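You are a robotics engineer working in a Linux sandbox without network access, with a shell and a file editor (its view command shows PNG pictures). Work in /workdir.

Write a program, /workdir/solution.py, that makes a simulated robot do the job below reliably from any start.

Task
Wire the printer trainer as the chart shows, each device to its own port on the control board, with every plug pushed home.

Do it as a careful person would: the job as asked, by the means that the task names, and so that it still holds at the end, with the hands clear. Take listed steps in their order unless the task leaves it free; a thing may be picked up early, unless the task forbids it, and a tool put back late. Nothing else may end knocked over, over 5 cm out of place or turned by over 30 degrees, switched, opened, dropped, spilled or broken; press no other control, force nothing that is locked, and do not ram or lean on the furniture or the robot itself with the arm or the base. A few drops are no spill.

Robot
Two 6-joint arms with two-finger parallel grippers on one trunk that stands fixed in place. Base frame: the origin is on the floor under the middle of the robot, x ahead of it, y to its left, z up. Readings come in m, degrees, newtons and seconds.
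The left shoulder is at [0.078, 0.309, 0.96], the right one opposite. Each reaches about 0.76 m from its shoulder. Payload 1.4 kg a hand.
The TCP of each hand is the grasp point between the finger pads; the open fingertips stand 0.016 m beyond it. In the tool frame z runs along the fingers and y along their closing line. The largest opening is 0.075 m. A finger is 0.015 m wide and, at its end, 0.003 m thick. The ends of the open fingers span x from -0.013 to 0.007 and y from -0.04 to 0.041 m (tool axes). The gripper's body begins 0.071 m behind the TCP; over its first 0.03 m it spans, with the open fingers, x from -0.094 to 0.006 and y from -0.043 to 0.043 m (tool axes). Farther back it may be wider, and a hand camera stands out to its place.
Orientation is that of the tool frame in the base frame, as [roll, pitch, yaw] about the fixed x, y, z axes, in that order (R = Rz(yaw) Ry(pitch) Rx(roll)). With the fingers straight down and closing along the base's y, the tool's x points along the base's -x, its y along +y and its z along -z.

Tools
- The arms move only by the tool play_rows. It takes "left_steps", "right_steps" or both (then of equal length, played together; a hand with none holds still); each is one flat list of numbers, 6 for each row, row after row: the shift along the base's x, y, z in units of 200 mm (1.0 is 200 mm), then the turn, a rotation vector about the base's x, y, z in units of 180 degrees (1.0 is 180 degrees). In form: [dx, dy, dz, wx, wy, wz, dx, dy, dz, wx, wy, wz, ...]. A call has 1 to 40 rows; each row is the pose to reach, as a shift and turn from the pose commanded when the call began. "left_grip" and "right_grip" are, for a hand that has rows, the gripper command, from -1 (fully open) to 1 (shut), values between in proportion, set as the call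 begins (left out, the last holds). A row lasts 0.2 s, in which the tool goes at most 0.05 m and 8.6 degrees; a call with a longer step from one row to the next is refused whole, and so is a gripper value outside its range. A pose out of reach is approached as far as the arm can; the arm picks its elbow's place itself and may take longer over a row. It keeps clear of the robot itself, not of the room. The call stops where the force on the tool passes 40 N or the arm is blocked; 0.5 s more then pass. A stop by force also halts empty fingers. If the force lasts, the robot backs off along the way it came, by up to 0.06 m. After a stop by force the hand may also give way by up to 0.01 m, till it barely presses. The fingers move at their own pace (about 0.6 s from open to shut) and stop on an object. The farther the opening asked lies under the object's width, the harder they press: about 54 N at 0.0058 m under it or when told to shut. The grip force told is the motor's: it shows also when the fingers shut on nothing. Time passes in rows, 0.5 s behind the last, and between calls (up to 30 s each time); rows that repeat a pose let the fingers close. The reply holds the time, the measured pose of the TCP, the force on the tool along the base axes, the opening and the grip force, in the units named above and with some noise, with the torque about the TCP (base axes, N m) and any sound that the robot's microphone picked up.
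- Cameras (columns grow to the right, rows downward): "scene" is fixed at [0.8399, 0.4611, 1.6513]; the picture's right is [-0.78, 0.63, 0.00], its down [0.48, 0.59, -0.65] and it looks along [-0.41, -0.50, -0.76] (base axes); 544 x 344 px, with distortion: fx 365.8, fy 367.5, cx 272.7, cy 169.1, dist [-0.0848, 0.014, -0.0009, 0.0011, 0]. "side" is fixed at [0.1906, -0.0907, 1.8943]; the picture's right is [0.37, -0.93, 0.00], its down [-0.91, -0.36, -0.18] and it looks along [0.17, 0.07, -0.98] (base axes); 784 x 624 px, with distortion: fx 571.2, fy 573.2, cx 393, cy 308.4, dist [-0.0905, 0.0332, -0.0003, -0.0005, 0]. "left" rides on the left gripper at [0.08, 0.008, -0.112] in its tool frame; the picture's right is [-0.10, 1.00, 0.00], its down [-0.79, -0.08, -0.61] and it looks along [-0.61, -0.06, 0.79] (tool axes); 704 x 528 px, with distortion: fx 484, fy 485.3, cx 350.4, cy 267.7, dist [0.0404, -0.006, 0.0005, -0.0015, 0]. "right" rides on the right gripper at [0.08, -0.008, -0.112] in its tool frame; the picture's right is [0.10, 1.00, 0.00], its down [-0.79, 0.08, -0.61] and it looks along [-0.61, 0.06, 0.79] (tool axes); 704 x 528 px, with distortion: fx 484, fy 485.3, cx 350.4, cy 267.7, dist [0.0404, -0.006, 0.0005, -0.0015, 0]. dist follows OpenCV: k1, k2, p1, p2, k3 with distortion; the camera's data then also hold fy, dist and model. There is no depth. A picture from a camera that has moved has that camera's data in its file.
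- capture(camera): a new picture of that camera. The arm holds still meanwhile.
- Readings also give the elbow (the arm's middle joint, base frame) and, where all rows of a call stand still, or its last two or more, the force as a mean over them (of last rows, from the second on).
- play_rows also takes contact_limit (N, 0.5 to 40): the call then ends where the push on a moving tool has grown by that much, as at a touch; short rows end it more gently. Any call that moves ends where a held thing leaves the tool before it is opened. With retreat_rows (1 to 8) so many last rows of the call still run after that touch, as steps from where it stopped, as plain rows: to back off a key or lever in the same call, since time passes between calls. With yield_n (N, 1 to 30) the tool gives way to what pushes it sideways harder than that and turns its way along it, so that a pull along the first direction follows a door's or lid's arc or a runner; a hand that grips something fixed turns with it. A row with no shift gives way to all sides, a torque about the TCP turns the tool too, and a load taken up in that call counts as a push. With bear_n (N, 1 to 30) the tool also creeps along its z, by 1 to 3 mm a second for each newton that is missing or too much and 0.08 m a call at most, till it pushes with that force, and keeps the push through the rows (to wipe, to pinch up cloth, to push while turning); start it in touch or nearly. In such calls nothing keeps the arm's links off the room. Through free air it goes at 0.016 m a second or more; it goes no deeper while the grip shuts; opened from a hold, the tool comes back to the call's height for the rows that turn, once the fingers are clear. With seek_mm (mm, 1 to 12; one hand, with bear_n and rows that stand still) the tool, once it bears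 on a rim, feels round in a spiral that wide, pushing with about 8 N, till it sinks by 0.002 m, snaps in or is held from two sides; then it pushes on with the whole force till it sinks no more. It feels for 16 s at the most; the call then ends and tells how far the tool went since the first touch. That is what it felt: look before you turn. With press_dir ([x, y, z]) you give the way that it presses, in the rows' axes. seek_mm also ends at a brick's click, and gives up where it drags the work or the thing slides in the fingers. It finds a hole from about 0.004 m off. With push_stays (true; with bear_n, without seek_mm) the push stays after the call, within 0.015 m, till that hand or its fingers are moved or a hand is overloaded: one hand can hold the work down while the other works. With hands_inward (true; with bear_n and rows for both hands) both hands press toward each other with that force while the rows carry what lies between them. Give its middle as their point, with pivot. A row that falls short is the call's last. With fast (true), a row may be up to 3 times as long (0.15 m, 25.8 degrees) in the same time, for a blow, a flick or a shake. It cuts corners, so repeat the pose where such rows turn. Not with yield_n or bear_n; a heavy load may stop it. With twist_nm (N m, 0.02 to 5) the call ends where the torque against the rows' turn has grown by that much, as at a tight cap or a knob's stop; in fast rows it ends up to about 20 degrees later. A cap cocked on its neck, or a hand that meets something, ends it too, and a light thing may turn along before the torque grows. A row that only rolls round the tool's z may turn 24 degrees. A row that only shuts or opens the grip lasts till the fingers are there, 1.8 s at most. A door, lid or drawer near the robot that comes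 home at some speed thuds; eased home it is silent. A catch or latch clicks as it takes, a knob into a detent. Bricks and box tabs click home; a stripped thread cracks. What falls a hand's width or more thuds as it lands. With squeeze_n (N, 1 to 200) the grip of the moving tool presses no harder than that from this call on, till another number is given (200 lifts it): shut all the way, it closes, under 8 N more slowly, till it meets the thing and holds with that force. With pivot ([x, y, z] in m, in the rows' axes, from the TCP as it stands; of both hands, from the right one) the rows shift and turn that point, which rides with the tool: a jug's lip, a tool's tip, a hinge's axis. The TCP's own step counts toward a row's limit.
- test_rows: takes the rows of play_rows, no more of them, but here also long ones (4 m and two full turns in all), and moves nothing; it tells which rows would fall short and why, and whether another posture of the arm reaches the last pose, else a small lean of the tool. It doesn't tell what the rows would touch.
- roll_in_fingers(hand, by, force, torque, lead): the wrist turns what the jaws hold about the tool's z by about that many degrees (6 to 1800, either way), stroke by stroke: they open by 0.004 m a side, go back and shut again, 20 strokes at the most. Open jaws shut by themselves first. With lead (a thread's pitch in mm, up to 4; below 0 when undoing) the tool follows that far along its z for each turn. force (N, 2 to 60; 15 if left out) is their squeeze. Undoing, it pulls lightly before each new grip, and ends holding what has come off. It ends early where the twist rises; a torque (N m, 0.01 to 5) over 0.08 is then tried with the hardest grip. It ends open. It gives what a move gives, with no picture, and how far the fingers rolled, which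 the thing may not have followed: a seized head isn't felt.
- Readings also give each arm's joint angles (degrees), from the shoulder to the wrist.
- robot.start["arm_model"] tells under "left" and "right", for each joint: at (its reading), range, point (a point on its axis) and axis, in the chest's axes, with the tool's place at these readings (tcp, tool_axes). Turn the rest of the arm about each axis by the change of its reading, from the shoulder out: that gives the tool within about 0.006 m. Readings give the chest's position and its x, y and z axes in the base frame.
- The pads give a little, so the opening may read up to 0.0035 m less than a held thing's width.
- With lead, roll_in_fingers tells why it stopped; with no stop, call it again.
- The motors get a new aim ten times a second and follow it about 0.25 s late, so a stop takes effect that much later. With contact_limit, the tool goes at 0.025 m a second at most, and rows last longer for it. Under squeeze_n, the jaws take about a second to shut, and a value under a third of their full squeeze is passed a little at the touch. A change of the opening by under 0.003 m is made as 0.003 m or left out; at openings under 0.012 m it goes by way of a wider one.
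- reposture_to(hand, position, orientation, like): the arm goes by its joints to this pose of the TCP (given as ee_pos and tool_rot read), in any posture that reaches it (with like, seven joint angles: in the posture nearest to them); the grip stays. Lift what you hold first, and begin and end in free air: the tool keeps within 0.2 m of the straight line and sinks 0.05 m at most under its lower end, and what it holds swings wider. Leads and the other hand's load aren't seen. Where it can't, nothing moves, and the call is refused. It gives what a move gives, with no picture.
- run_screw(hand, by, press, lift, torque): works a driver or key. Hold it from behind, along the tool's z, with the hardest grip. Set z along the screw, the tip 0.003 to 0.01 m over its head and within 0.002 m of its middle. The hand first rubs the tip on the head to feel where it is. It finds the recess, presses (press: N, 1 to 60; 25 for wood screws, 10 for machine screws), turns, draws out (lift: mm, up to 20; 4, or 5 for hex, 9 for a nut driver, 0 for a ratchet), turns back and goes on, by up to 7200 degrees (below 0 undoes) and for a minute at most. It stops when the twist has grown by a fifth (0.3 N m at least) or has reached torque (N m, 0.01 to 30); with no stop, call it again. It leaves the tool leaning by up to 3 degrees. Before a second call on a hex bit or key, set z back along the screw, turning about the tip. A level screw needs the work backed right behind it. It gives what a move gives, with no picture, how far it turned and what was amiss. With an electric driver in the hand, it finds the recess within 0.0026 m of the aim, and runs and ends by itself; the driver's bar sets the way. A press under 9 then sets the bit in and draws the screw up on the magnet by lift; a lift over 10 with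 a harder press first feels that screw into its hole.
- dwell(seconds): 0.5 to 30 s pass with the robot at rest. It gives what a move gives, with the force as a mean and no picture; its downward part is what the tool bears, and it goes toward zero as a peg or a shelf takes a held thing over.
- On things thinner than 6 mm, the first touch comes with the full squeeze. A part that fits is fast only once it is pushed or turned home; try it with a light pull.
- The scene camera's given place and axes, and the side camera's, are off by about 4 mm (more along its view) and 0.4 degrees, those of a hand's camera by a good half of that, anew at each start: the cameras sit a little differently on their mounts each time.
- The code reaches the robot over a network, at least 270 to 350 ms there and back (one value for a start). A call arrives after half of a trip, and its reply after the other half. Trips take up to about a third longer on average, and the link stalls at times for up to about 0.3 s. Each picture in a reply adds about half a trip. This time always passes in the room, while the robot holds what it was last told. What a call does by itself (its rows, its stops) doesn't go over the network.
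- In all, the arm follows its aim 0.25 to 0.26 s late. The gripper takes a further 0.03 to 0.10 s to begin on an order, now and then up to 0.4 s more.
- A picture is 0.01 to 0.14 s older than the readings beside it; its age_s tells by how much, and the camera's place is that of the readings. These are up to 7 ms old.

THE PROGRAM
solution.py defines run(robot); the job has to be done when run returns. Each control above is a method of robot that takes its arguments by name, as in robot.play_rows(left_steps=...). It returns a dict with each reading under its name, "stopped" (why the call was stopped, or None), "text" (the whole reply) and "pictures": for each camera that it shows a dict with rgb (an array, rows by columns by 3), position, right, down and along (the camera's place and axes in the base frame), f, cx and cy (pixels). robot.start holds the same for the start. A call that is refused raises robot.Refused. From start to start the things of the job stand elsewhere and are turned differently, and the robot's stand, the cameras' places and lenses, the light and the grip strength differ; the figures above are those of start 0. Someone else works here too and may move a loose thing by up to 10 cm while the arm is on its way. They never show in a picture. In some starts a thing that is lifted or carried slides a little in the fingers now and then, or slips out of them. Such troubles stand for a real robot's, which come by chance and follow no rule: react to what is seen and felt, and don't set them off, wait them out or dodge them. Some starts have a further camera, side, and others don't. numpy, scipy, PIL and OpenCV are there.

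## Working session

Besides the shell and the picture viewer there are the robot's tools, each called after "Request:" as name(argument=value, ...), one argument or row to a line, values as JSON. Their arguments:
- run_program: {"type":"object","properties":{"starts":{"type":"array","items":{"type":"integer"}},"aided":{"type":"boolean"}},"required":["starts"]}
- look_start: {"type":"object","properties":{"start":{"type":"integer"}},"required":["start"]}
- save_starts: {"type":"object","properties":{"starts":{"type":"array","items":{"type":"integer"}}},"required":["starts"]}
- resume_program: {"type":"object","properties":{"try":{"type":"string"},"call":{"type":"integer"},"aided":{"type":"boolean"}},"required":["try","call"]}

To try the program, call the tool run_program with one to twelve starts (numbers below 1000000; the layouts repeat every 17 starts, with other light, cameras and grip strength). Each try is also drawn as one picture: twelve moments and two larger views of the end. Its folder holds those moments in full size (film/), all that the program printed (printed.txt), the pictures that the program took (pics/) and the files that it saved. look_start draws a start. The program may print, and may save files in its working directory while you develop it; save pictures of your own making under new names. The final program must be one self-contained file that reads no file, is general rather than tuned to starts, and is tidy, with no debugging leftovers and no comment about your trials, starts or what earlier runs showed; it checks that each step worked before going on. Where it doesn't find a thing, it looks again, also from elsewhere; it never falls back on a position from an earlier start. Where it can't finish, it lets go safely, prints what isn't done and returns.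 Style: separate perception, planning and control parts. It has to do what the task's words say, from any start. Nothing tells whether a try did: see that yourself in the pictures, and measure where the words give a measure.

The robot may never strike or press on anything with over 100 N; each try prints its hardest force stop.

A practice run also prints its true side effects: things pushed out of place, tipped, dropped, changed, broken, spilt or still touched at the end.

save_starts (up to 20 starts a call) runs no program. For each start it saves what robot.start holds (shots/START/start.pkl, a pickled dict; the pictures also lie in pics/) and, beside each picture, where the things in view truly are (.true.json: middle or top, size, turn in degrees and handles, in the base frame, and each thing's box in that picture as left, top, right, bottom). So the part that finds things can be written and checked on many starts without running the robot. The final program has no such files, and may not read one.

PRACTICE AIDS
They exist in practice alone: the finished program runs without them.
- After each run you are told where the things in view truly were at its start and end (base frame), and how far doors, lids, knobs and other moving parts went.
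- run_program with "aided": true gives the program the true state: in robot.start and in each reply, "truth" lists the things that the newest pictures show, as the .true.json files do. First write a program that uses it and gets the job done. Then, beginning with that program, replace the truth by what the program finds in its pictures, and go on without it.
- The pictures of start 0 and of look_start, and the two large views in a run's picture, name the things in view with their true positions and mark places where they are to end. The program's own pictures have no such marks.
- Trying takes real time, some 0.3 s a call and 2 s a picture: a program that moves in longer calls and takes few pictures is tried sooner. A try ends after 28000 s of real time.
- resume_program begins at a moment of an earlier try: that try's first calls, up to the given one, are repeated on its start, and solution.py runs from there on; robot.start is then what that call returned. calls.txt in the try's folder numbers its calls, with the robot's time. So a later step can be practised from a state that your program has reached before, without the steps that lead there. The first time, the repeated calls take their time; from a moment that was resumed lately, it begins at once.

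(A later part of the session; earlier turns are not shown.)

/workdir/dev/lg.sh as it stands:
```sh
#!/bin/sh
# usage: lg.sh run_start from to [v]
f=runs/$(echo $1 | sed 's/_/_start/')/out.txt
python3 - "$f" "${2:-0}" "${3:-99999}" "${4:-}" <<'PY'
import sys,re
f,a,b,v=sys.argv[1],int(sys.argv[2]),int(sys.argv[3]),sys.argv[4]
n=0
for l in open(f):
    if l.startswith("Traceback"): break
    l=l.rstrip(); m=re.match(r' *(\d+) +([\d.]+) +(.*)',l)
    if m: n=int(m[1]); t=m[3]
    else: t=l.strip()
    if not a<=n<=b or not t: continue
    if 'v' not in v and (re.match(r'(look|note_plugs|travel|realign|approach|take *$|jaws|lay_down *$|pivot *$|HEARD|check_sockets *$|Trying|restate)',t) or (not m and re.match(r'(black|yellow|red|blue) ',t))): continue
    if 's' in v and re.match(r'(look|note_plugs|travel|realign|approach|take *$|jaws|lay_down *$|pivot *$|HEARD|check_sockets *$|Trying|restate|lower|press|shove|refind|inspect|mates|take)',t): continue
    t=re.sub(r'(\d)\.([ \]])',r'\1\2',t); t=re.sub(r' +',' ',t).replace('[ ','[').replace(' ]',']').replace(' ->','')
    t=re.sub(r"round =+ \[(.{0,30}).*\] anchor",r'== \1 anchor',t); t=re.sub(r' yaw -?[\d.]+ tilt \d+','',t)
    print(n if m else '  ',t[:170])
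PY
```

```bash
cd /workdir && python3 dev/sum.py 033_17 033_18 033_19 033_21 033_22 033_27 | grep -v -E "Traceback|time limit" | sed 's/!pivot this hand cannot get to its sock/!cannot/; s/!take fingers did not close on plug/!empty/; s/!refind is not where it was seen/!gone/; s/!round no loose black plug was found/!notfound/; s/!approach has turned away/!turned/' | cut -c1-170
```

```text
## 033_start17
 chk0
36 pHEAT v3 L[116 259 6] c13 t0 RAKE
48 pHEAT v3 L[155 251 6] c14 t0 RAKE
60 pHEAT v4 L[47 255 6] c14 t0 RAKE
74 pHEAT v4 L[-18 251 6] c14 t0 RAKE
88 pHEAT v3 L[-19 256 6] c14 t0 RAKE
100 pHEAT v3 L[-19 256 6] c14 t0 RAKE
112 pHEAT v3 L[-18 256 6] c14 t0 RAKE
124 pHEAT v3 L[-18 257 6] c14 t0 RAKE
136 pHEAT v3 L[-18 256 6] c14 t0 RAKE
148 pHEAT v3 L[-35 256 6] c14 t-69 CABLE lay
170 pHEAT v3 R[-86 203 17] c6 t79 Pl79>15 g13 e =pHEAT
235 HEATER v5 R[-171 49 9] c6 t68s Pl69>38 Pl39>23 g22 e =HEATER
308 pFAN v3 R[47 -219 6] c4 t74s Pl75>39 Pl40>24 g22 e =pFAN
378 FAN v3 R[27 -213 14] c7 t49s Pl49s>34s g34 e STOP =FAN
438 pSTOP v3 L[-61 265 6] c12 t-74 !empty
461 pSTOP v3 L[-68 264 7] c11 t-71 !turned
471 pSTOP v3 L[-64 264 6] c12 t73 !empty
493 pSTOP v3 L[-76 266 6] c13 t0 RAKE
505 pSTOP v3 L[-59 262 6] c13 t0 RAKE
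517 pSTOP v4 L[-75 266 6] c13 t0 RAKE
532 pSTOP v3 L[-59 263 6] c13 t0 RAKE
544 pSTOP v3 L[-27 244 6] c10 t74 P !cannot lay
574 pSTOP v3 R[-130 223 7] c6 t92 Pl87>28 g29 e =pSTOP
640 END STOP v5 L[-49 212 11] c12 t74 P !cannot lay
672 END STOP v2 L[-168 173 10] c14 t0 RAKE
683 END STOP v2 L[-161 190 10] c13 t0 RAKE
693 END STOP v2 L[-144 202 7] c14 t0 RAKE
703 END STOP v3 R[-145 202 7] c14 t0 RAKE
716 END STOP v2 R[-148 202 7] c15 t0 RAKE
726 END STOP v3 R[-174 208 7] c15 t0 RAKE
738 END STOP v3 R[-185 210 8] c14 t0 RAKE
750 END STOP v2 R[-184 212 7] c14 t0 RAKE
760 END STOP v3 R[-144 226 9] c11 t63 STOP
778 END STOP v3 R[-142 225 10] c14 t-86 lay
807 END STOP v3 R[-86 192 20] c10 t68 Pl74>17 g56 P !inspect does not sit well in fingers lay
862 END STOP v3 R[-40 -226 12] c6 t56 Pl51?>56 Pl58>20 g17 e =END STOP
924 pE+ v2 R[-108 222 6] c4 t81 !empty
942 pE+ v2 R[-103 224 6] c5 t83 Pl86>-0 g-8 !insert is tipped too far to be seen we lay
991 pE+ v2 R[-116 245 12] c4 t82 Pl88>90 Pl90>12 g8 e =pX
1060 XM v3 R[-103 210 13] c6 t70s P !cannot lay
1087 XM v4 L[-79 215 10] c11 t0 RAKE
1102 XM v3 R[-83 238 10] c5 t75 Pl75>39 Pl48>40 Pl40>34 g34 Pl34>33 g33 Pl34>31 lay
1208 XM v4 R[-119 239 14] c6 t37s Pl38s>29s g28 e STOP STOP g68 Pl36s>29s g29 P !cannot lay
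1313 XM v3 R[-89 200 28] c4 t55 Pl61>55 Pl53>31 g31 e =XM
1385 pE+ v2 R[-105 -234 7] c4 t74 Pl76>15 g14 e =pE
1441 EXTRUDER !notfound
1467 EXTRUDER !notfound
1491 EXTRUDER
1507 3825 end, cpu 587 real 5015 mem 347
## 033_start18
 chk0
36 pX+ v2 L[-70 240 6] c2 t71 Pl76>12 g12 E! g12 e =pX
110 XM v5 L[-22 112 25] c9 t-46s lay
140 XM v2 L[-21 158 23] c8 t-87s lay
166 XM v2 L[-20 160 21] c9 t-90s lay
191 XM v4 L[-69 186 26] c4 t32 Pl55>53 Pl53>51 Pl51>84 Pl87>49 P !cannot lay
276 XM v2 L[-100 182 26] c8 t63s Pl67s>48s P !cannot lay
318 XM v4 L[-47 233 9] c5 t74 Pl79>39 Pl44>46 Pl47>37 g34 e =XM
403 pY+ v2 L[-190 193 6] c3 t75 Pl77>54 Pl55>5 g5 e =pY
471 YM v3 L[-62 213 11] c12 t92 P !cannot lay
507 YM v3 R[-173 -1 11] c7 t68 Pl74>31 g32 e =YM POP@565 STOP chk3
575 YM v5 R[36 -92 34] c9 t92s P !cannot lay
607 YM v3 R[-11 -145 23] c7 t93s P !cannot lay
634 YM v3 R[-51 -162 24] c8 t79s P !cannot lay
664 YM v3 R[-91 -164 22] c10 t81s Pl87s> !pivot a pose is out of reach lay
708 YM v2 R[-11 -144 25] c6 t74s Pl59s>69s Pl77s>47s Pl47s>33s g34 Pl34s>35s g36 Pl36s>36s lay
813 YM v7 R[-96 -161 25] c7 t68s Pl66s>27s g30 e STOP STOP g35 e STOP g38 sw e STOP =YM
937 pZ+ v2 R[-45 -225 6] c4 t73 Pl76>22 g23 e =pE
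996 EXTRUDER !notfound
1022 EXTRUDER v9 R[-176 -162 11] c9 t59 Pl60>35 g38 e STOP =EXTRUDER
1090 pZ v3 R[81 -218 9] c9 t66 Pl76>24 g24 e STOP =pZ
1148 ZM v2 R[-16 -210 17] c11 t96 P !cannot lay
1177 ZM v2 L[-179 -78 8] c7 t72 Pl75>50 Pl51>42 Pl42>35 g38 Pl38>22 g24 e =ZM
1281 pSTOP v3 L[8 242 6] c5 t75 P !inspect does not sit well in fingers lay
1315 pSTOP v3 L[-6 207 17] c5 t64 Pl69>37 g33 e STOP =pSTOP
1373 END STOP v6 L[52 63 26] c11 t0 RAKE
1392 END STOP v3 L[2 45 59] c10 t-96s POP@1414 lay chk8
1429 XM v9 L[-130 -64 25] c9 t84 Pl77>71 Pl79>99 P !cannot lay
1507 XM
1530 3614 end, cpu 458 real 5004 mem 341
## 033_start19
 chk0
36 pX+ v2 R[-109 278 7] c3 t73 Pl77>12 g12 e =pX
93 XM v4 R[-182 207 7] c9 t54 Pl52>18 g16 e e =XM
190 pY+ v2 R[-28 292 7] c5 t94 Pl93>112 P !cannot lay
229 pY+ v2 R[-93 219 7] c3 t69 Pl77>37 g44 Pl44>25 g26 e =pY
305 YM v7 R[-18 209 10] c11 t80s Pt82s> STOP lay
350 YM v3 R[20 91 24] c11 t0 RAKE
362 YM v2 R[30 84 22] c8 t77 Pt90>9 g7 e =YM
418 pZ+ v2 R[-96 -236 6] c4 t76 Pl77>12 g12 e =pE
476 EXTRUDER v10 R[-73 -245 10] c9 t84s Pt88s>92s Pt102s?>117s P !cannot lay
544 EXTRUDER v5 R[-6 121 25] c10 t0 RAKE
560 EXTRUDER v8 R[-10 114 28] c8 t-63s lay
597 EXTRUDER v2 R[-11 128 20] c10 t0 RAKE POP@605 chk5
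614 EXTRUDER v2 R[-4 143 21] c9 t-105s lay
637 EXTRUDER v7 R[30 -135 25] c10 t-85 !empty
665 EXTRUDER v7 R[35 -134 20] c11 t0 RAKE POP@683 chk3
692 EXTRUDER v5 R[-52 63 38] c6 t73 P POP@717t82> STOP POP@729 lay chk1
746 EXTRUDER !travel there is no clear way for hand
764 EXTRUDER v5 R[-10 -84 22] c8 t96s P !cannot lay
795 EXTRUDER v7 R[-71 -128 38] c8 t70s Pt72s> STOP lay
842 EXTRUDER !notfound
868 EXTRUDER !notfound
892 EXTRUDER !notfound
916 EXTRUDER
936 3004 end, cpu 1014 real 5002 mem 353
## 033_start21
 chk0
41 pHEAT v3 R[83 248 7] c11 t86 Pl86>13 g21 e !inspect does not sit well in fingers lay
122 pHEAT v3 R[-77 -205 20] c4 t78 Pl91s>54s Pl56s>29s g30 E! g25 e =pHEAT
227 HEATER v2 R[15 -89 18] c9 t0 RAKE
237 HEATER v2 R[12 -90 18] c10 t0 RAKE
247 HEATER v2 R[6 -90 18] c10 t0 RAKE
257 HEATER v2 R[-3 -92 19] c6 t96 !turned
270 HEATER v2 R[-2 -93 18] c8 t72 !turned
278 HEATER v2 R[-2 -93 18] c7 t73 !turned
289 HEATER v2 R[-2 -93 18] c10 t0 RAKE
299 HEATER v2 R[-1 -91 18] c9 t-94s lay
322 HEATER v2 R[-7 -48 20] c3 t76s P !cannot lay
351 HEATER v2 R[1 -44 21] c9 t0 RAKE
361 HEATER v2 R[10 -82 21] c5 t74 Pt75>22 g22 e Pl22>21 g21 e =HEATER
460 pFAN v3 R[79 -221 6] c5 t72 Pl77>14 g13 e e =pFAN
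539 FAN v2 R[30 -131 23] c8 t70s Pt67s>16s g16 e =FAN
596 pSTOP v3 R[11 290 6] c8 t83 Pl83>11 g12 e =pSTOP
659 END STOP v6 R[-3 212 11] c12 t-74 lay
696 END STOP v3 R[3 173 21] c13 t0 RAKE
708 END STOP v3 R[-37 211 14] c9 t72s Pt68s>17s g16 e =END STOP
767 pE+ v2 R[-163 212 7] c3 t73 Pl74>14 g14 e e =pX
841 XM v3 R[-87 207 15] c5 t52s Pl73s>49s Pt53s> !shove a pose is out of reach lay
892 XM v2 R[-80 221 11] c7 t70s Pt73s>23s g22 e =XM
949 pE+ v2 R[-92 290 7] c5 t86 Pl86>15 g14 e e =pY
1033 YM v5 R[45 209 10] c13 t-58 CABLE lay
1059 YM v3 R[5 220 10] c11 t32 Pl51>20 g22 Pt20>19 g19 e =YM
1136 pE+ v2 R[-80 -235 7] c4 t76 Pl78>22 g21 e =pE
1196 EXTRUDER v8 R[15 -133 42] c8 t91s Pt96s>42s P !cannot lay
1253 EXTRUDER v3 R[-57 158 21] c9 t92 P !inspect does not sit well in fingers lay
1289 EXTRUDER v7 R[-21 7 22] c6 t99s !gone
1310 EXTRUDER v6 R[-22 10 19] c9 t0 RAKE
1328 EXTRUDER v9 R[-25 -43 17] c9 t0 RAKE
1352 EXTRUDER v7 R[-25 -43 18] c9 t0 RAKE
1372 EXTRUDER v7 R[-25 -42 18] c10 t0 RAKE
1392 EXTRUDER v7 R[-26 -42 18] c9 t0 RAKE
1412 EXTRUDER
1423 3450 end, cpu 451 real 5007 mem 345
## 033_start22
 chk0
37 pHEAT v3 L[70 316 6] c13 t-105 lay
65 pHEAT v3 R[-132 182 19] c8 t89 Pl87>40 Pl48>21 g18 e =pHEAT
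137 HEATER v2 R[19 -25 19] c8 t-83s lay
162 HEATER v2 R[-6 -9 18] c7 t73 !turned
173 HEATER v2 R[-6 -9 19] c8 t71 !empty
191 HEATER v2 R[4 -6 19] c10 t0 RAKE
201 HEATER v2 R[4 -6 19] c10 t0 RAKE
212 HEATER v2 R[5 -10 19] c10 t0 RAKE
222 HEATER v2 R[5 -10 19] c11 t0 RAKE
232 HEATER v2 R[5 -12 19] c10 t0 RAKE
242 HEATER v2 R[5 -12 19] c10 t0 RAKE
252 HEATER v2 R[4 -12 19] c10 t0 RAKE
262 HEATER v2 R[5 -11 19] c11 t0 RAKE
272 HEATER v2 R[4 -10 20] c11 t-90 lay
299 HEATER v2 R[2 -56 20] c10 t0 RAKE
309 HEATER v2 R[3 -59 20] c10 t0 RAKE
319 HEATER v2 R[19 -82 20] c8 t84s !empty
335 HEATER v2 R[22 -82 20] c8 t-70s lay
360 HEATER v2 R[-18 -222 8] c11 t0 RAKE
370 HEATER v2 R[-17 -228 8] c10 t-86s lay
394 HEATER v2 R[-87 -185 19] c5 t78s Pl80s>62s Pl62s>28s g28 e STOP =HEATER
470 pFAN v3 R[74 -245 6] c4 t75 Pl76>75 Pl75>21 g20 e =pFAN
544 FAN v3 R[86 -184 25] c12 t0 RAKE
556 FAN v2 R[49 -171 19] c15 t94 CABLE lay
576 FAN v2 R[10 -213 11] c12 t0 RAKE
586 FAN v2 R[6 -217 11] c12 t91 !empty
606 FAN v2 R[10 -212 11] c12 t87 Pl78>21 g20 e =FAN
666 pSTOP v3 R[6 218 6] c12 t97s !empty
692 pSTOP v3 R[13 221 6] c12 t0 RAKE
704 pSTOP v3 L[29 223 6] c10 t-74 lay
733 pSTOP v3 R[-88 180 18] c6 t75 Pl50?>78 Pl78>28 g27 e =pSTOP
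803 END STOP v3 R[-29 54 37] c10 t87 !empty
825 END STOP v2 R[-23 53 31] c11 t91 Pl91>48 Pl50>18 g16 e =END STOP
894 pE+ v2 L[-77 233 7] c4 t64 Pl62>8 g9 P !cannot lay
943 pE+ v2 L[-88 182 18] c4 t76 Pl77>8 g8 P !cannot lay
990 pE+ v2 L[-115 307 7] c5 t65 Pl66>17 g14 P !cannot lay
1036 pE+ v2 L[-92 288 7] c5 t72 Pl76>14 g15 e STOP POP@1089 =pX chk6
1097 pE+ v2 L[-142 267 8] c5 t71 Pl77>21 g21 e STOP =pX
1154 XM v5 L[19 249 11] c9 t-78s lay
1189 XM v4 L[-77 210 14] c10 t92s !gone
1201 XM v3 L[-124 159 19] c11 t0 RAKE
1213 XM v3 R[-92 248 18] c7 t20s !gauge is too deep in fingers lay
1257 XM v8 R[-97 170 27] c4 t24s g38 Pl38s>38s Pl68s>57s P !travel a pose is out of reach lay
1331 XM v10 L[-160 151 14] c11 t0 RAKE
1358 XM !notfound
1385 XM
1405 3720 end, cpu 629 real 5005 mem 363
## 033_start27
 chk0
38 pX+ v2 R[-72 228 6] c3 t76 Pl78>11 g11 e =pX
94 XM v3 R[-17 204 17] c6 t73 Pl94>52 Pl-2?>56 Pl-3?>-4 !gauge met no ground lay
159 XM v3 R[-107 174 22] c6 t92s Pl74>75 Pl76> STOP lay
232 XM v2 R[-112 217 9] c7 t84 Pl87>22 g22 e =XM
287 pY+ v2 R[-131 249 7] c5 t86 Pl86>19 g20 e e =pY
363 YM v4 R[-171 199 11] c6 t65 Pl70>47 Pl48>36 g36 Pl35>36 g36 Pl39>27 g29 Pl29>28 lay
479 YM v3 R[-87 229 10] c7 t91 Pl93>15 g15 e e =YM
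561 pZ+ v2 R[-142 -217 7] c4 t74 Pl76>25 g25 e e g24 sw e =pZ
669 ZM !notfound
694 ZM !notfound
719 ZM !notfound
744 ZM !notfound
768 ZM !notfound
792 ZM !notfound
816 ZM !notfound
841 ZM !notfound
865 ZM !notfound
889 ZM !notfound
913 ZM !notfound
937 ZM !notfound
961 ZM
980 3166 end, cpu 985 real 5002 mem 345
```

```bash
cd /workdir && cat > dev/s.sh <<'EOF'
python3 /workdir/dev/sum.py "$@" | grep -v -E "Traceback|time limit" | sed 's/!pivot this hand cannot get to its sock/!cannot/; s/!take fingers did not close on plug/!empty/; s/!refind is not where it was seen/!gone/; s/!round no loose [a-z]* plug was found/!notfound/; s/!approach has turned away/!turned/; s/!inspect does not sit well in fingers/!sit/; s/!insert is tipped too far to be seen we/!overtipped/; s/ t0 RAKE/ RAKE/' | cut -c1-170
EOF
sh dev/s.sh 033_23 033_24 033_25 033_28 033_30 033_33
```

```text
## 033_start23
 chk0
36 pHEAT v3 L[140 221 5] c11 t84 P !cannot lay
64 pHEAT v3 L[-116 181 18] c11 t-93 lay
92 pHEAT v3 R[-48 178 18] c6 t73 Pl79>50 Pl67>12 g10 e =pHEAT
166 HEATER v3 L[-1 108 20] c8 t65 Pl69>39 g37 !shove a pose is out of reach g35 P !cannot lay
231 HEATER v2 R[-14 34 21] c6 t83 Pl84>24 g22 e =HEATER
291 pFAN v3 R[96 -298 6] c5 t73 Pl98>3 g3 P !cannot lay
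345 pFAN v3 R[-94 -249 8] c4 t81 Pl81>12 g11 e =pFAN
404 FAN v3 R[41 -211 15] c8 t82s Pl87>24 g24 e =FAN
468 pSTOP v3 L[45 307 6] c13 RAKE
481 pSTOP v3 L[67 310 6] c8 t74 Pt76>29 g35 e STOP =pSTOP
537 END STOP v5 R[79 94 41] c11 t-53s lay
573 END STOP v2 R[-10 -267 20] c6 t75 Pl84>32 g31 e STOP =END STOP
636 pE+ v2 L[-54 280 7] c5 t75 STOP
658 pE+ v2 L[-121 243 6] c4 t65 Pl63>19 g18 e =pX
714 XM v5 L[-3 202 19] c4 t63 Pl69>19 g18 e =XM
776 pE+ v2 L[-53 267 7] c6 t73 Pl76>15 g15 E! g9 E! g11 sw e =pZ
868 ZM v4 L[40 38 23] c10 RAKE
882 ZM v3 R[38 30 22] c10 RAKE
895 ZM v5 R[20 31 22] c10 RAKE
911 ZM v3 R[-9 53 21] c8 t-44 !gone
924 ZM v3 L[-9 54 21] c9 t88 Pt111>6 !gauge met no ground POP@971 lay chk8
984 ZM v5 L[30 188 18] c9 RAKE
999 ZM v3 L[-22 89 30] c5 t64s Pt75s?>76s Pt74s>84s Pt87s>76s Pt45s>24s g23 e e g53 Pt31s?>80s lay
1132 ZM v6 L[-1 215 10] c7 t68s Pl65s>18s g16 e e =ZM
1209 XM v4 L[-2 237 19] c5 t83 Pt86>21 g18 e =XM STOP
1269 pE+ v2 R[-92 -279 7] c5 t73 Pl56?>74 Pl54>75 Pl75>26 g25 e =pE
1346 EXTRUDER v3 R[43 -19 24] c9 RAKE
1358 EXTRUDER v4 R[-37 -59 34] c10 t76 CABLE !empty
1378 EXTRUDER v3 R[-25 -62 19] c11 RAKE
1390 EXTRUDER v6 R[-20 -68 19] c10 RAKE
1408 EXTRUDER v3 R[-16 -70 19] c10 t104 !turned
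1418 EXTRUDER v5 R[-16 -71 19] c11 RAKE
1434 EXTRUDER v3 R[-26 -73 24] c9 t79s !gone
1447 EXTRUDER v4 R[-26 -72 23] c10 RAKE
1461 EXTRUDER v2 R[3 -75 18] c11 RAKE
1471 EXTRUDER
1472 3548 end, cpu 417 real 5006 mem 333
## 033_start24
 chk0
37 pHEAT v3 L[152 203 6] c13 RAKE
49 pHEAT v3 L[131 213 6] c13 RAKE
61 pHEAT v3 L[151 231 6] c13 RAKE
73 pHEAT v3 L[54 220 7] c11 t-63 lay
99 pHEAT v3 R[-175 123 7] c6 t80 Pl82>27 g26 e =pHEAT
167 HEATER v3 R[-76 51 28] c10 RAKE
179 HEATER v4 R[-151 110 8] c12 t-93 lay
209 HEATER v3 R[-7 -38 22] c7 t-60 lay
235 HEATER v3 R[-16 4 22] c8 t-56 lay
262 HEATER v2 R[-26 -212 13] c4 t69 Pl75>13 g12 e =HEATER
323 pFAN v3 R[75 -284 7] c6 t71 Pl74>25 g24 e =pFAN
386 FAN v6 R[150 -187 11] c12 RAKE
404 FAN v2 R[62 -226 10] c12 RAKE
414 FAN v2 R[61 -226 11] c12 t79s Pl75s>75s Pl74s>36s g35 e STOP =FAN
488 pSTOP v3 L[-2 284 6] c13 RAKE
501 pSTOP v3 L[12 286 6] c13 RAKE STOP
513 pSTOP v3 L[12 286 6] c13 RAKE
526 pSTOP v3 L[-20 286 6] c14 RAKE
538 pSTOP v3 L[-5 286 6] c10 t65 Pl65>32 g41 g31 P !cannot lay
599 pSTOP v3 R[-2 50 24] c6 t78 Pl79>34 g33 e Pl34?>42 Pl38>40 Pl41?>41 Pl38>42 lay
713 pSTOP v3 R[-89 -190 21] c5 t74 Pl74>8 g8 e e g6 sw E! g9 sw e =pSTOP
849 END STOP v2 R[57 -152 23] c8 t-68 lay
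875 END STOP v4 R[28 -246 11] c5 t67 Pl72>29 g30 Pl30>27 g26 e =END STOP
963 pE+ v2 L[-130 253 7] c4 t66 Pl73>14 g14 e =pX
1019 XM v4 R[-7 134 26] c8 t30s !turned
1032 XM v3 L[-19 161 25] c8 t79 P !cannot lay
1061 XM v3 R[-177 64 12] c7 t73 Pl77>30 g23 e STOP =XM
1122 pE+ v2 L[-74 263 6] c11 RAKE
1133 pE+ v2 L[-74 263 6] c12 RAKE
1143 pE+ v2 L[-92 260 5] c12 t52 CABLE !empty
1156 pE+ v2 L[-74 263 6] c12 RAKE
1166 pE+ v2 L[-66 266 6] c12 t-93 CABLE !empty
1181 pE+ v2 L[-92 266 6] c4 t75 Pl77>22 g15 e =pY
1240 YM v7 L[-18 204 17] c10 t65 P !cannot lay
1282 YM v7 R[-158 2 13] c6 t71 Pl74>35 g35 e =YM
1347 pE+ v2 R[-160 -240 6] c6 t84 Pl85>15 g13 e =pE
1406 EXTRUDER v8 R[-52 -213 13] c11 t82s P !cannot lay
1446 EXTRUDER v4 R[-111 -179 24] c8 t73s P !cannot lay
1482 EXTRUDER v6 R[-83 -216 11] c12 RAKE
1501 EXTRUDER v5 R[-50 -227 10] c10 t88 P
1527 3796 end, cpu 448 real 5003 mem 342
## 033_start25
 chk0
36 pHEAT v3 R[175 210 6] c13 t122 P !cannot lay
65 pHEAT v3 R[-2 -120 21] c9 RAKE
77 pHEAT v3 R[-72 -163 19] c5 t68s Pl76>8 g9 e e g-13 !overtipped lay
167 pHEAT v3 R[-57 -194 19] c4 t79 Pl78>26 g25 e =pHEAT
229 HEATER v2 R[-42 -217 12] c6 t29s !turned
237 HEATER v2 R[-15 -212 7] c12 RAKE
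247 HEATER v3 R[5 -219 8] c7 t78 !turned
267 HEATER v3 R[33 -212 9] c12 RAKE
279 HEATER v2 R[37 -212 10] c12 RAKE
289 HEATER v2 R[20 -211 12] c12 RAKE
299 HEATER v2 R[44 -230 9] c5 t72 !turned
311 HEATER v2 R[43 -228 8] c8 t94s Pl95>92 Pl93>34 g30 e =HEATER
386 pFAN v3 R[85 -285 6] c5 t75 Pl76>25 g25 e =pFAN
445 FAN v8 R[24 -33 21] c10 RAKE
467 FAN v3 R[7 -72 20] c5 t75s Pt77s>23s g22 e =FAN
529 pSTOP v3 R[-12 246 6] c6 t94 Pl92>62 Pl62>20 g21 e e g22 sw e =pSTOP
644 END STOP v5 R[-25 37 22] c7 t64s Pt69> !inspect has slipped out POP@683 POP@686 lay chk3
695 END STOP v11 R[71 -35 28] c10 t-79 CABLE lay
733 END STOP v4 R[-32 -245 12] c6 t88s Pl82?>71 Pl108>1 g64 Pl65>56 Pl50?>-3 !gauge met no ground lay
821 END STOP v2 R[-120 -157 26] c4 t74 Pl73>31 g32 e =END STOP
879 pFAN !notfound
908 pFAN !notfound
935 pFAN v4 R[12 -71 31] c9 RAKE
949 pFAN v4 R[-7 -94 28] c8 t-108s !gone
972 pFAN v4 R[-14 -74 18] c4 t83s Pt86s>10s g10 e =pFAN
1038 FAN v6 R[50 23 20] c10 RAKE
1056 FAN v3 R[52 21 20] c10 RAKE
1068 FAN v3 R[50 24 20] c10 RAKE
1080 FAN v3 R[49 8 20] c10 RAKE
1092 FAN v3 R[48 -12 19] c10 RAKE
1104 FAN v3 R[89 -76 19] c12 RAKE
1116 FAN v3 R[53 -125 25] c12 RAKE
1128 FAN v3 R[68 -165 36] c7 t79s Pt86s> STOP lay
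1170 FAN v4 R[66 -41 39] c15 t119s Pt103>25 g23 e =FAN
1232 pE+ v2 R[-54 220 6] c2 t81 Pl85>22 g27 e e g26 sw e sw e g26 sw e sw e g21 sw e sw e !insert does not go in lay
1465 pE+ v2 R[-48 183 19] c3 t71 Pt78>44 Pt43>24 g23 e =pY
1531 YM v2 L[9 211 12] c12 t-80s lay
1557 YM v4 R[-44 163 22] c6 t77s Pt79s>22s g21
1604 3673 end, cpu 368 real 5001 mem 373
## 033_start28
 chk0
36 pHEAT v3 L[82 250 7] c11 t-73 lay
64 pHEAT v3 R[-84 176 18] c7 t84 Pl85>11 g10 e e g7 sw e sw g-4 !overtipped lay
208 pHEAT v3 R[-122 -178 26] c5 t19 e e g13 sw e sw e g14 sw e =pHEAT
349 HEATER v3 R[1 -64 22] c9 t-73s lay
376 HEATER v2 R[-10 -12 18] c4 t85 Pl86>26 g25 e =HEATER
436 pFAN v3 R[180 -216 6] c10 t84 Pl81>15 g16 e =pFAN
496 FAN v3 R[78 -187 27] c10 t71s Pl67>43s Pl43s> STOP lay
547 FAN v3 R[8 -208 14] c7 t75s Pl77>24 g22 e =FAN
610 pSTOP v3 L[1 247 6] c10 t-85 lay
637 pSTOP v3 R[-90 180 18] c6 t79 Pl78>13 g13 e =pSTOP
696 END STOP v4 L[-2 213 11] c12 t74 P !cannot lay
729 END STOP v2 R[-108 187 20] c11 t58s Pt52>25 g27 e =END STOP
786 pE+ v2 R[-96 230 6] c5 t95 Pl96>7 g5 e =pX
846 XM v6 R[-131 205 16] c8 t14s !gone
864 XM v5 L[-16 210 13] c9 t-69s lay
896 XM v3 L[-54 180 21] c8 t-92s lay
923 XM v4 R[-58 218 10] c8 t58s Pl74s>24s g19 e STOP STOP e STOP STOP g31 sw e =XM
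1038 pE+ v2 R[-96 -303 6] c6 t61 Pl64>19 g20 e e g19 sw e =pZ
1139 ZM v5 R[-18 -184 30] c9 t78s Pt79s>22s g22 e =ZM
1201 pE+ v2 R[-18 -211 15] c10 t-88 lay
1227 pE+ v2 R[-90 -184 20] c3 t73 Pl76>12 g11 E! g10 e g9 sw e =pE
1329 EXTRUDER v11 R[-14 -186 28] c6 t73s Pt87>9 g7 e =EXTRUDER
1419 pY v2 L[-126 292 7] c5 t74 Pl76>12 g11 P !cannot lay
1468 pY v2 L[-30 203 14] c5 t73 Pl73>80 Pl78?>80 Pl81>14 g15 E! g15 E! g16 sw E! g16 sw
1591 3533 end, cpu 329 real 5005 mem 327
## 033_start30
 chk0
38 pHEAT v3 R[102 239 6] c11 t93 Pl93>6 g6 e =pHEAT
98 HEATER v5 R[-0 103 21] c9 t-52s lay
131 HEATER v2 R[-102 -166 25] c6 t57 !empty
150 HEATER v3 R[-99 -164 24] c5 t56s Pl87s>6s g5 e e =HEATER
247 pFAN v3 R[92 -276 6] c6 t91 Pl94>14 g26 g15 e =pFAN
319 FAN v7 R[41 -172 22] c12 RAKE
340 FAN v3 R[-89 -194 22] c6 t71s Pl72s>35s g37 Pl34s>38s Pl37s>26s g32 e =FAN
434 pSTOP v3 R[21 300 6] c9 t93 Pl93> !sit lay
478 pSTOP v3 R[-93 176 21] c4 t69 Pl71>38 Pl37>16 g15 e e =pSTOP
567 END STOP v3 R[-5 214 11] c12 t-73 lay
595 END STOP v3 R[-68 187 18] c8 t71 Pt74>15 g13 e =END STOP
654 pE+ v2 R[-66 283 7] c4 t91 Pl95>113 P !cannot lay
693 pE+ v2 R[-66 182 19] c2 t78 Pl81>18 g17 e =pX
749 XM v4 R[41 211 15] c6 t20s !gone
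763 XM v6 R[46 211 12] c7 t61 Pl62>18 g18 e =XM
827 pE+ v2 R[-142 278 7] c5 t92 Pl93>109 P !cannot lay
868 pE+ v2 R[-97 175 18] c3 t78 Pl79>79 Pt80>21 g20 e =pY
936 YM v5 R[-166 199 12] c7 t16 Pl53>26 g27 e STOP =YM
1002 pE+ v2 R[-22 -247 6] c4 t72 Pl72>74 Pl74>93 Pt93>31 g31 Pl31>27 g28 E! g27 E! g33 sw e =pE
1138 EXTRUDER v8 R[156 180 8] c12 RAKE
1161 EXTRUDER v6 R[158 155 11] c11 t-55 !gone
1180 EXTRUDER v8 R[158 155 10] c11 RAKE
1202 EXTRUDER v4 R[151 144 12] c11 t-52 !gone
1214 EXTRUDER v4 L[152 144 12] c12 RAKE STOP
1229 EXTRUDER v8 R[154 146 8] c11 t-62 lay
1269 EXTRUDER v8 R[52 176 18] c11 RAKE
1291 EXTRUDER v7 L[48 174 19] c11 RAKE
1312 EXTRUDER
1331 3370 end, cpu 528 real 5021 mem 345
## 033_start33
 chk0
36 pX+ v2 L[-150 238 7] c3 t69 Pl76>8 g8 e =pX
92 XM v5 L[-154 244 7] c9 t68 P !cannot lay
123 XM v4 R[-174 138 8] c8 t84 Pl87>49 Pl49>22 g21 P !cannot lay
190 XM v7 R[-41 -25 36] c7 t24s !empty
223 XM v5 R[-54 -23 36] c6 t25s Pl41s>26s g28 Pl26s>16s g17 e STOP =XM
311 pY+ v2 L[-84 218 6] c3 t75 Pl75>18 g18 e STOP =pY
370 YM v4 R[-133 38 25] c6 t60 Pl61>31 g29 e STOP STOP g37 Pl38>37 g39 Pl35>35 g35 Pl37>37 g34 Pl37>38 lay
518 YM v5 R[-19 -147 22] c7 t90 Pl93>10 g10 e =YM
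583 pZ+ v2 R[-84 -245 7] c4 t72 Pl76>26 g26 e =pE
638 EXTRUDER !notfound
665 EXTRUDER !notfound
689 EXTRUDER !notfound
713 EXTRUDER v11 R[27 -134 42] c9 t-84s lay
755 EXTRUDER v3 R[-31 -154 25] c5 t72 Pl76>12 g11 e STOP STOP e STOP STOP g16 sw e STOP sw e STOP g11 sw !shove a pose is out of reach g13 sw e =EXTRUDER
934 pZ v2 R[-25 -264 6] c5 t73 Pl75>54 Pl79>14 g13 e =pZ
1005 ZM v4 R[44 -181 22] c13 RAKE
1019 ZM v2 R[4 -149 18] c12 t107 !gone
1027 ZM v4 R[4 -150 18] c11 t-83 lay
1058 ZM v3 L[-108 163 25] c8 t68s Pl73s>27s g27 e =ZM
1119 pSTOP v3 L[-14 292 6] c10 t-95 lay
1147 pSTOP v3 R[-177 118 6] c8 t84 Pl85>9 g9 e =pSTOP
1213 END STOP v3 R[-77 -212 14] c4 t77 Pl79>79 Pl80>26 g25 e =END STOP
1289 pFAN v3 R[111 -274 6] c7 t66 Pl80?>71 Pl70>1 g-3 !overtipped lay
1352 pFAN v3 R[-74 -260 10] c11 t-72 lay
1382 pFAN v3 R[-73 -186 23] c3 t81
1390 3591 end, cpu 565 real 5007 mem 343
```

```bash
cd /workdir && for a in "27 669 694" "17 1441 1467" "21 227 237" "22 191 201" "25 1056 1068" "23 1378 1390"; do set -- $a; echo $1 $(sh dev/lg.sh 033_$1 $2 $3 v | grep look | cut -d' ' -f1); done; sed -n 18,40p dev/rl.py
```

```text
27 672 674 676 678 680 682 684 686 688 690 692 694
17 1444 1446 1448 1450 1453 1455 1457 1459 1461 1463 1465 1467
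21 230 232
22 194 196
25 1059 1061 1063
23 1381 1383 1385
    def sight(s,n): v=s.view(n); return Evidence(v,v.white,s.scene(n))
    def hold(s,n): h=s.entry(n)['hold']; return h and Hold(*h)
    def truth(s,n):
        B=np.r_[CENTRES[s.start%17],.74]; return [(t['name'],np.array(t['centre'])-B,t['yaw'],t['tilt']) for t in s.entry(n)['truth'] or [] if 'plug' in t['name']]
def picture(R,n,k=1,plugs=()):
    v=R.view(n); im=(255*np.clip(v.rgb/v.white*.8,0,1)**.75).astype(np.uint8)[:440].copy(); draw(v,plugs,im); im=cv2.resize(im,None,fx=k,fy=k,interpolation=cv2.INTER_AREA); cv2.putText(im,'%s:%d'%(R.start,n),(3,14),0,.5,(255,255,0),1); return im
if __name__=='__main__' and sys.argv[0].endswith('rl.py'):
    cols,k=int(sys.argv[1]),float(sys.argv[2]); ims=[]
    for a in sys.argv[3:]:
        if '_' in a: R=RunLog(a)
        else: ims.append(picture(R,int(a),k))
    sheet('/workdir/pics/m1.png',[ims[i:i+cols] for i in range(0,len(ims),cols)])
```

```bash
cd /workdir && python3 dev/rl.py 3 0.8 033_27 672 674 676 033_17 1444 1446 1448 033_21 230 232 033_22 194
```

```text
(no output)
```

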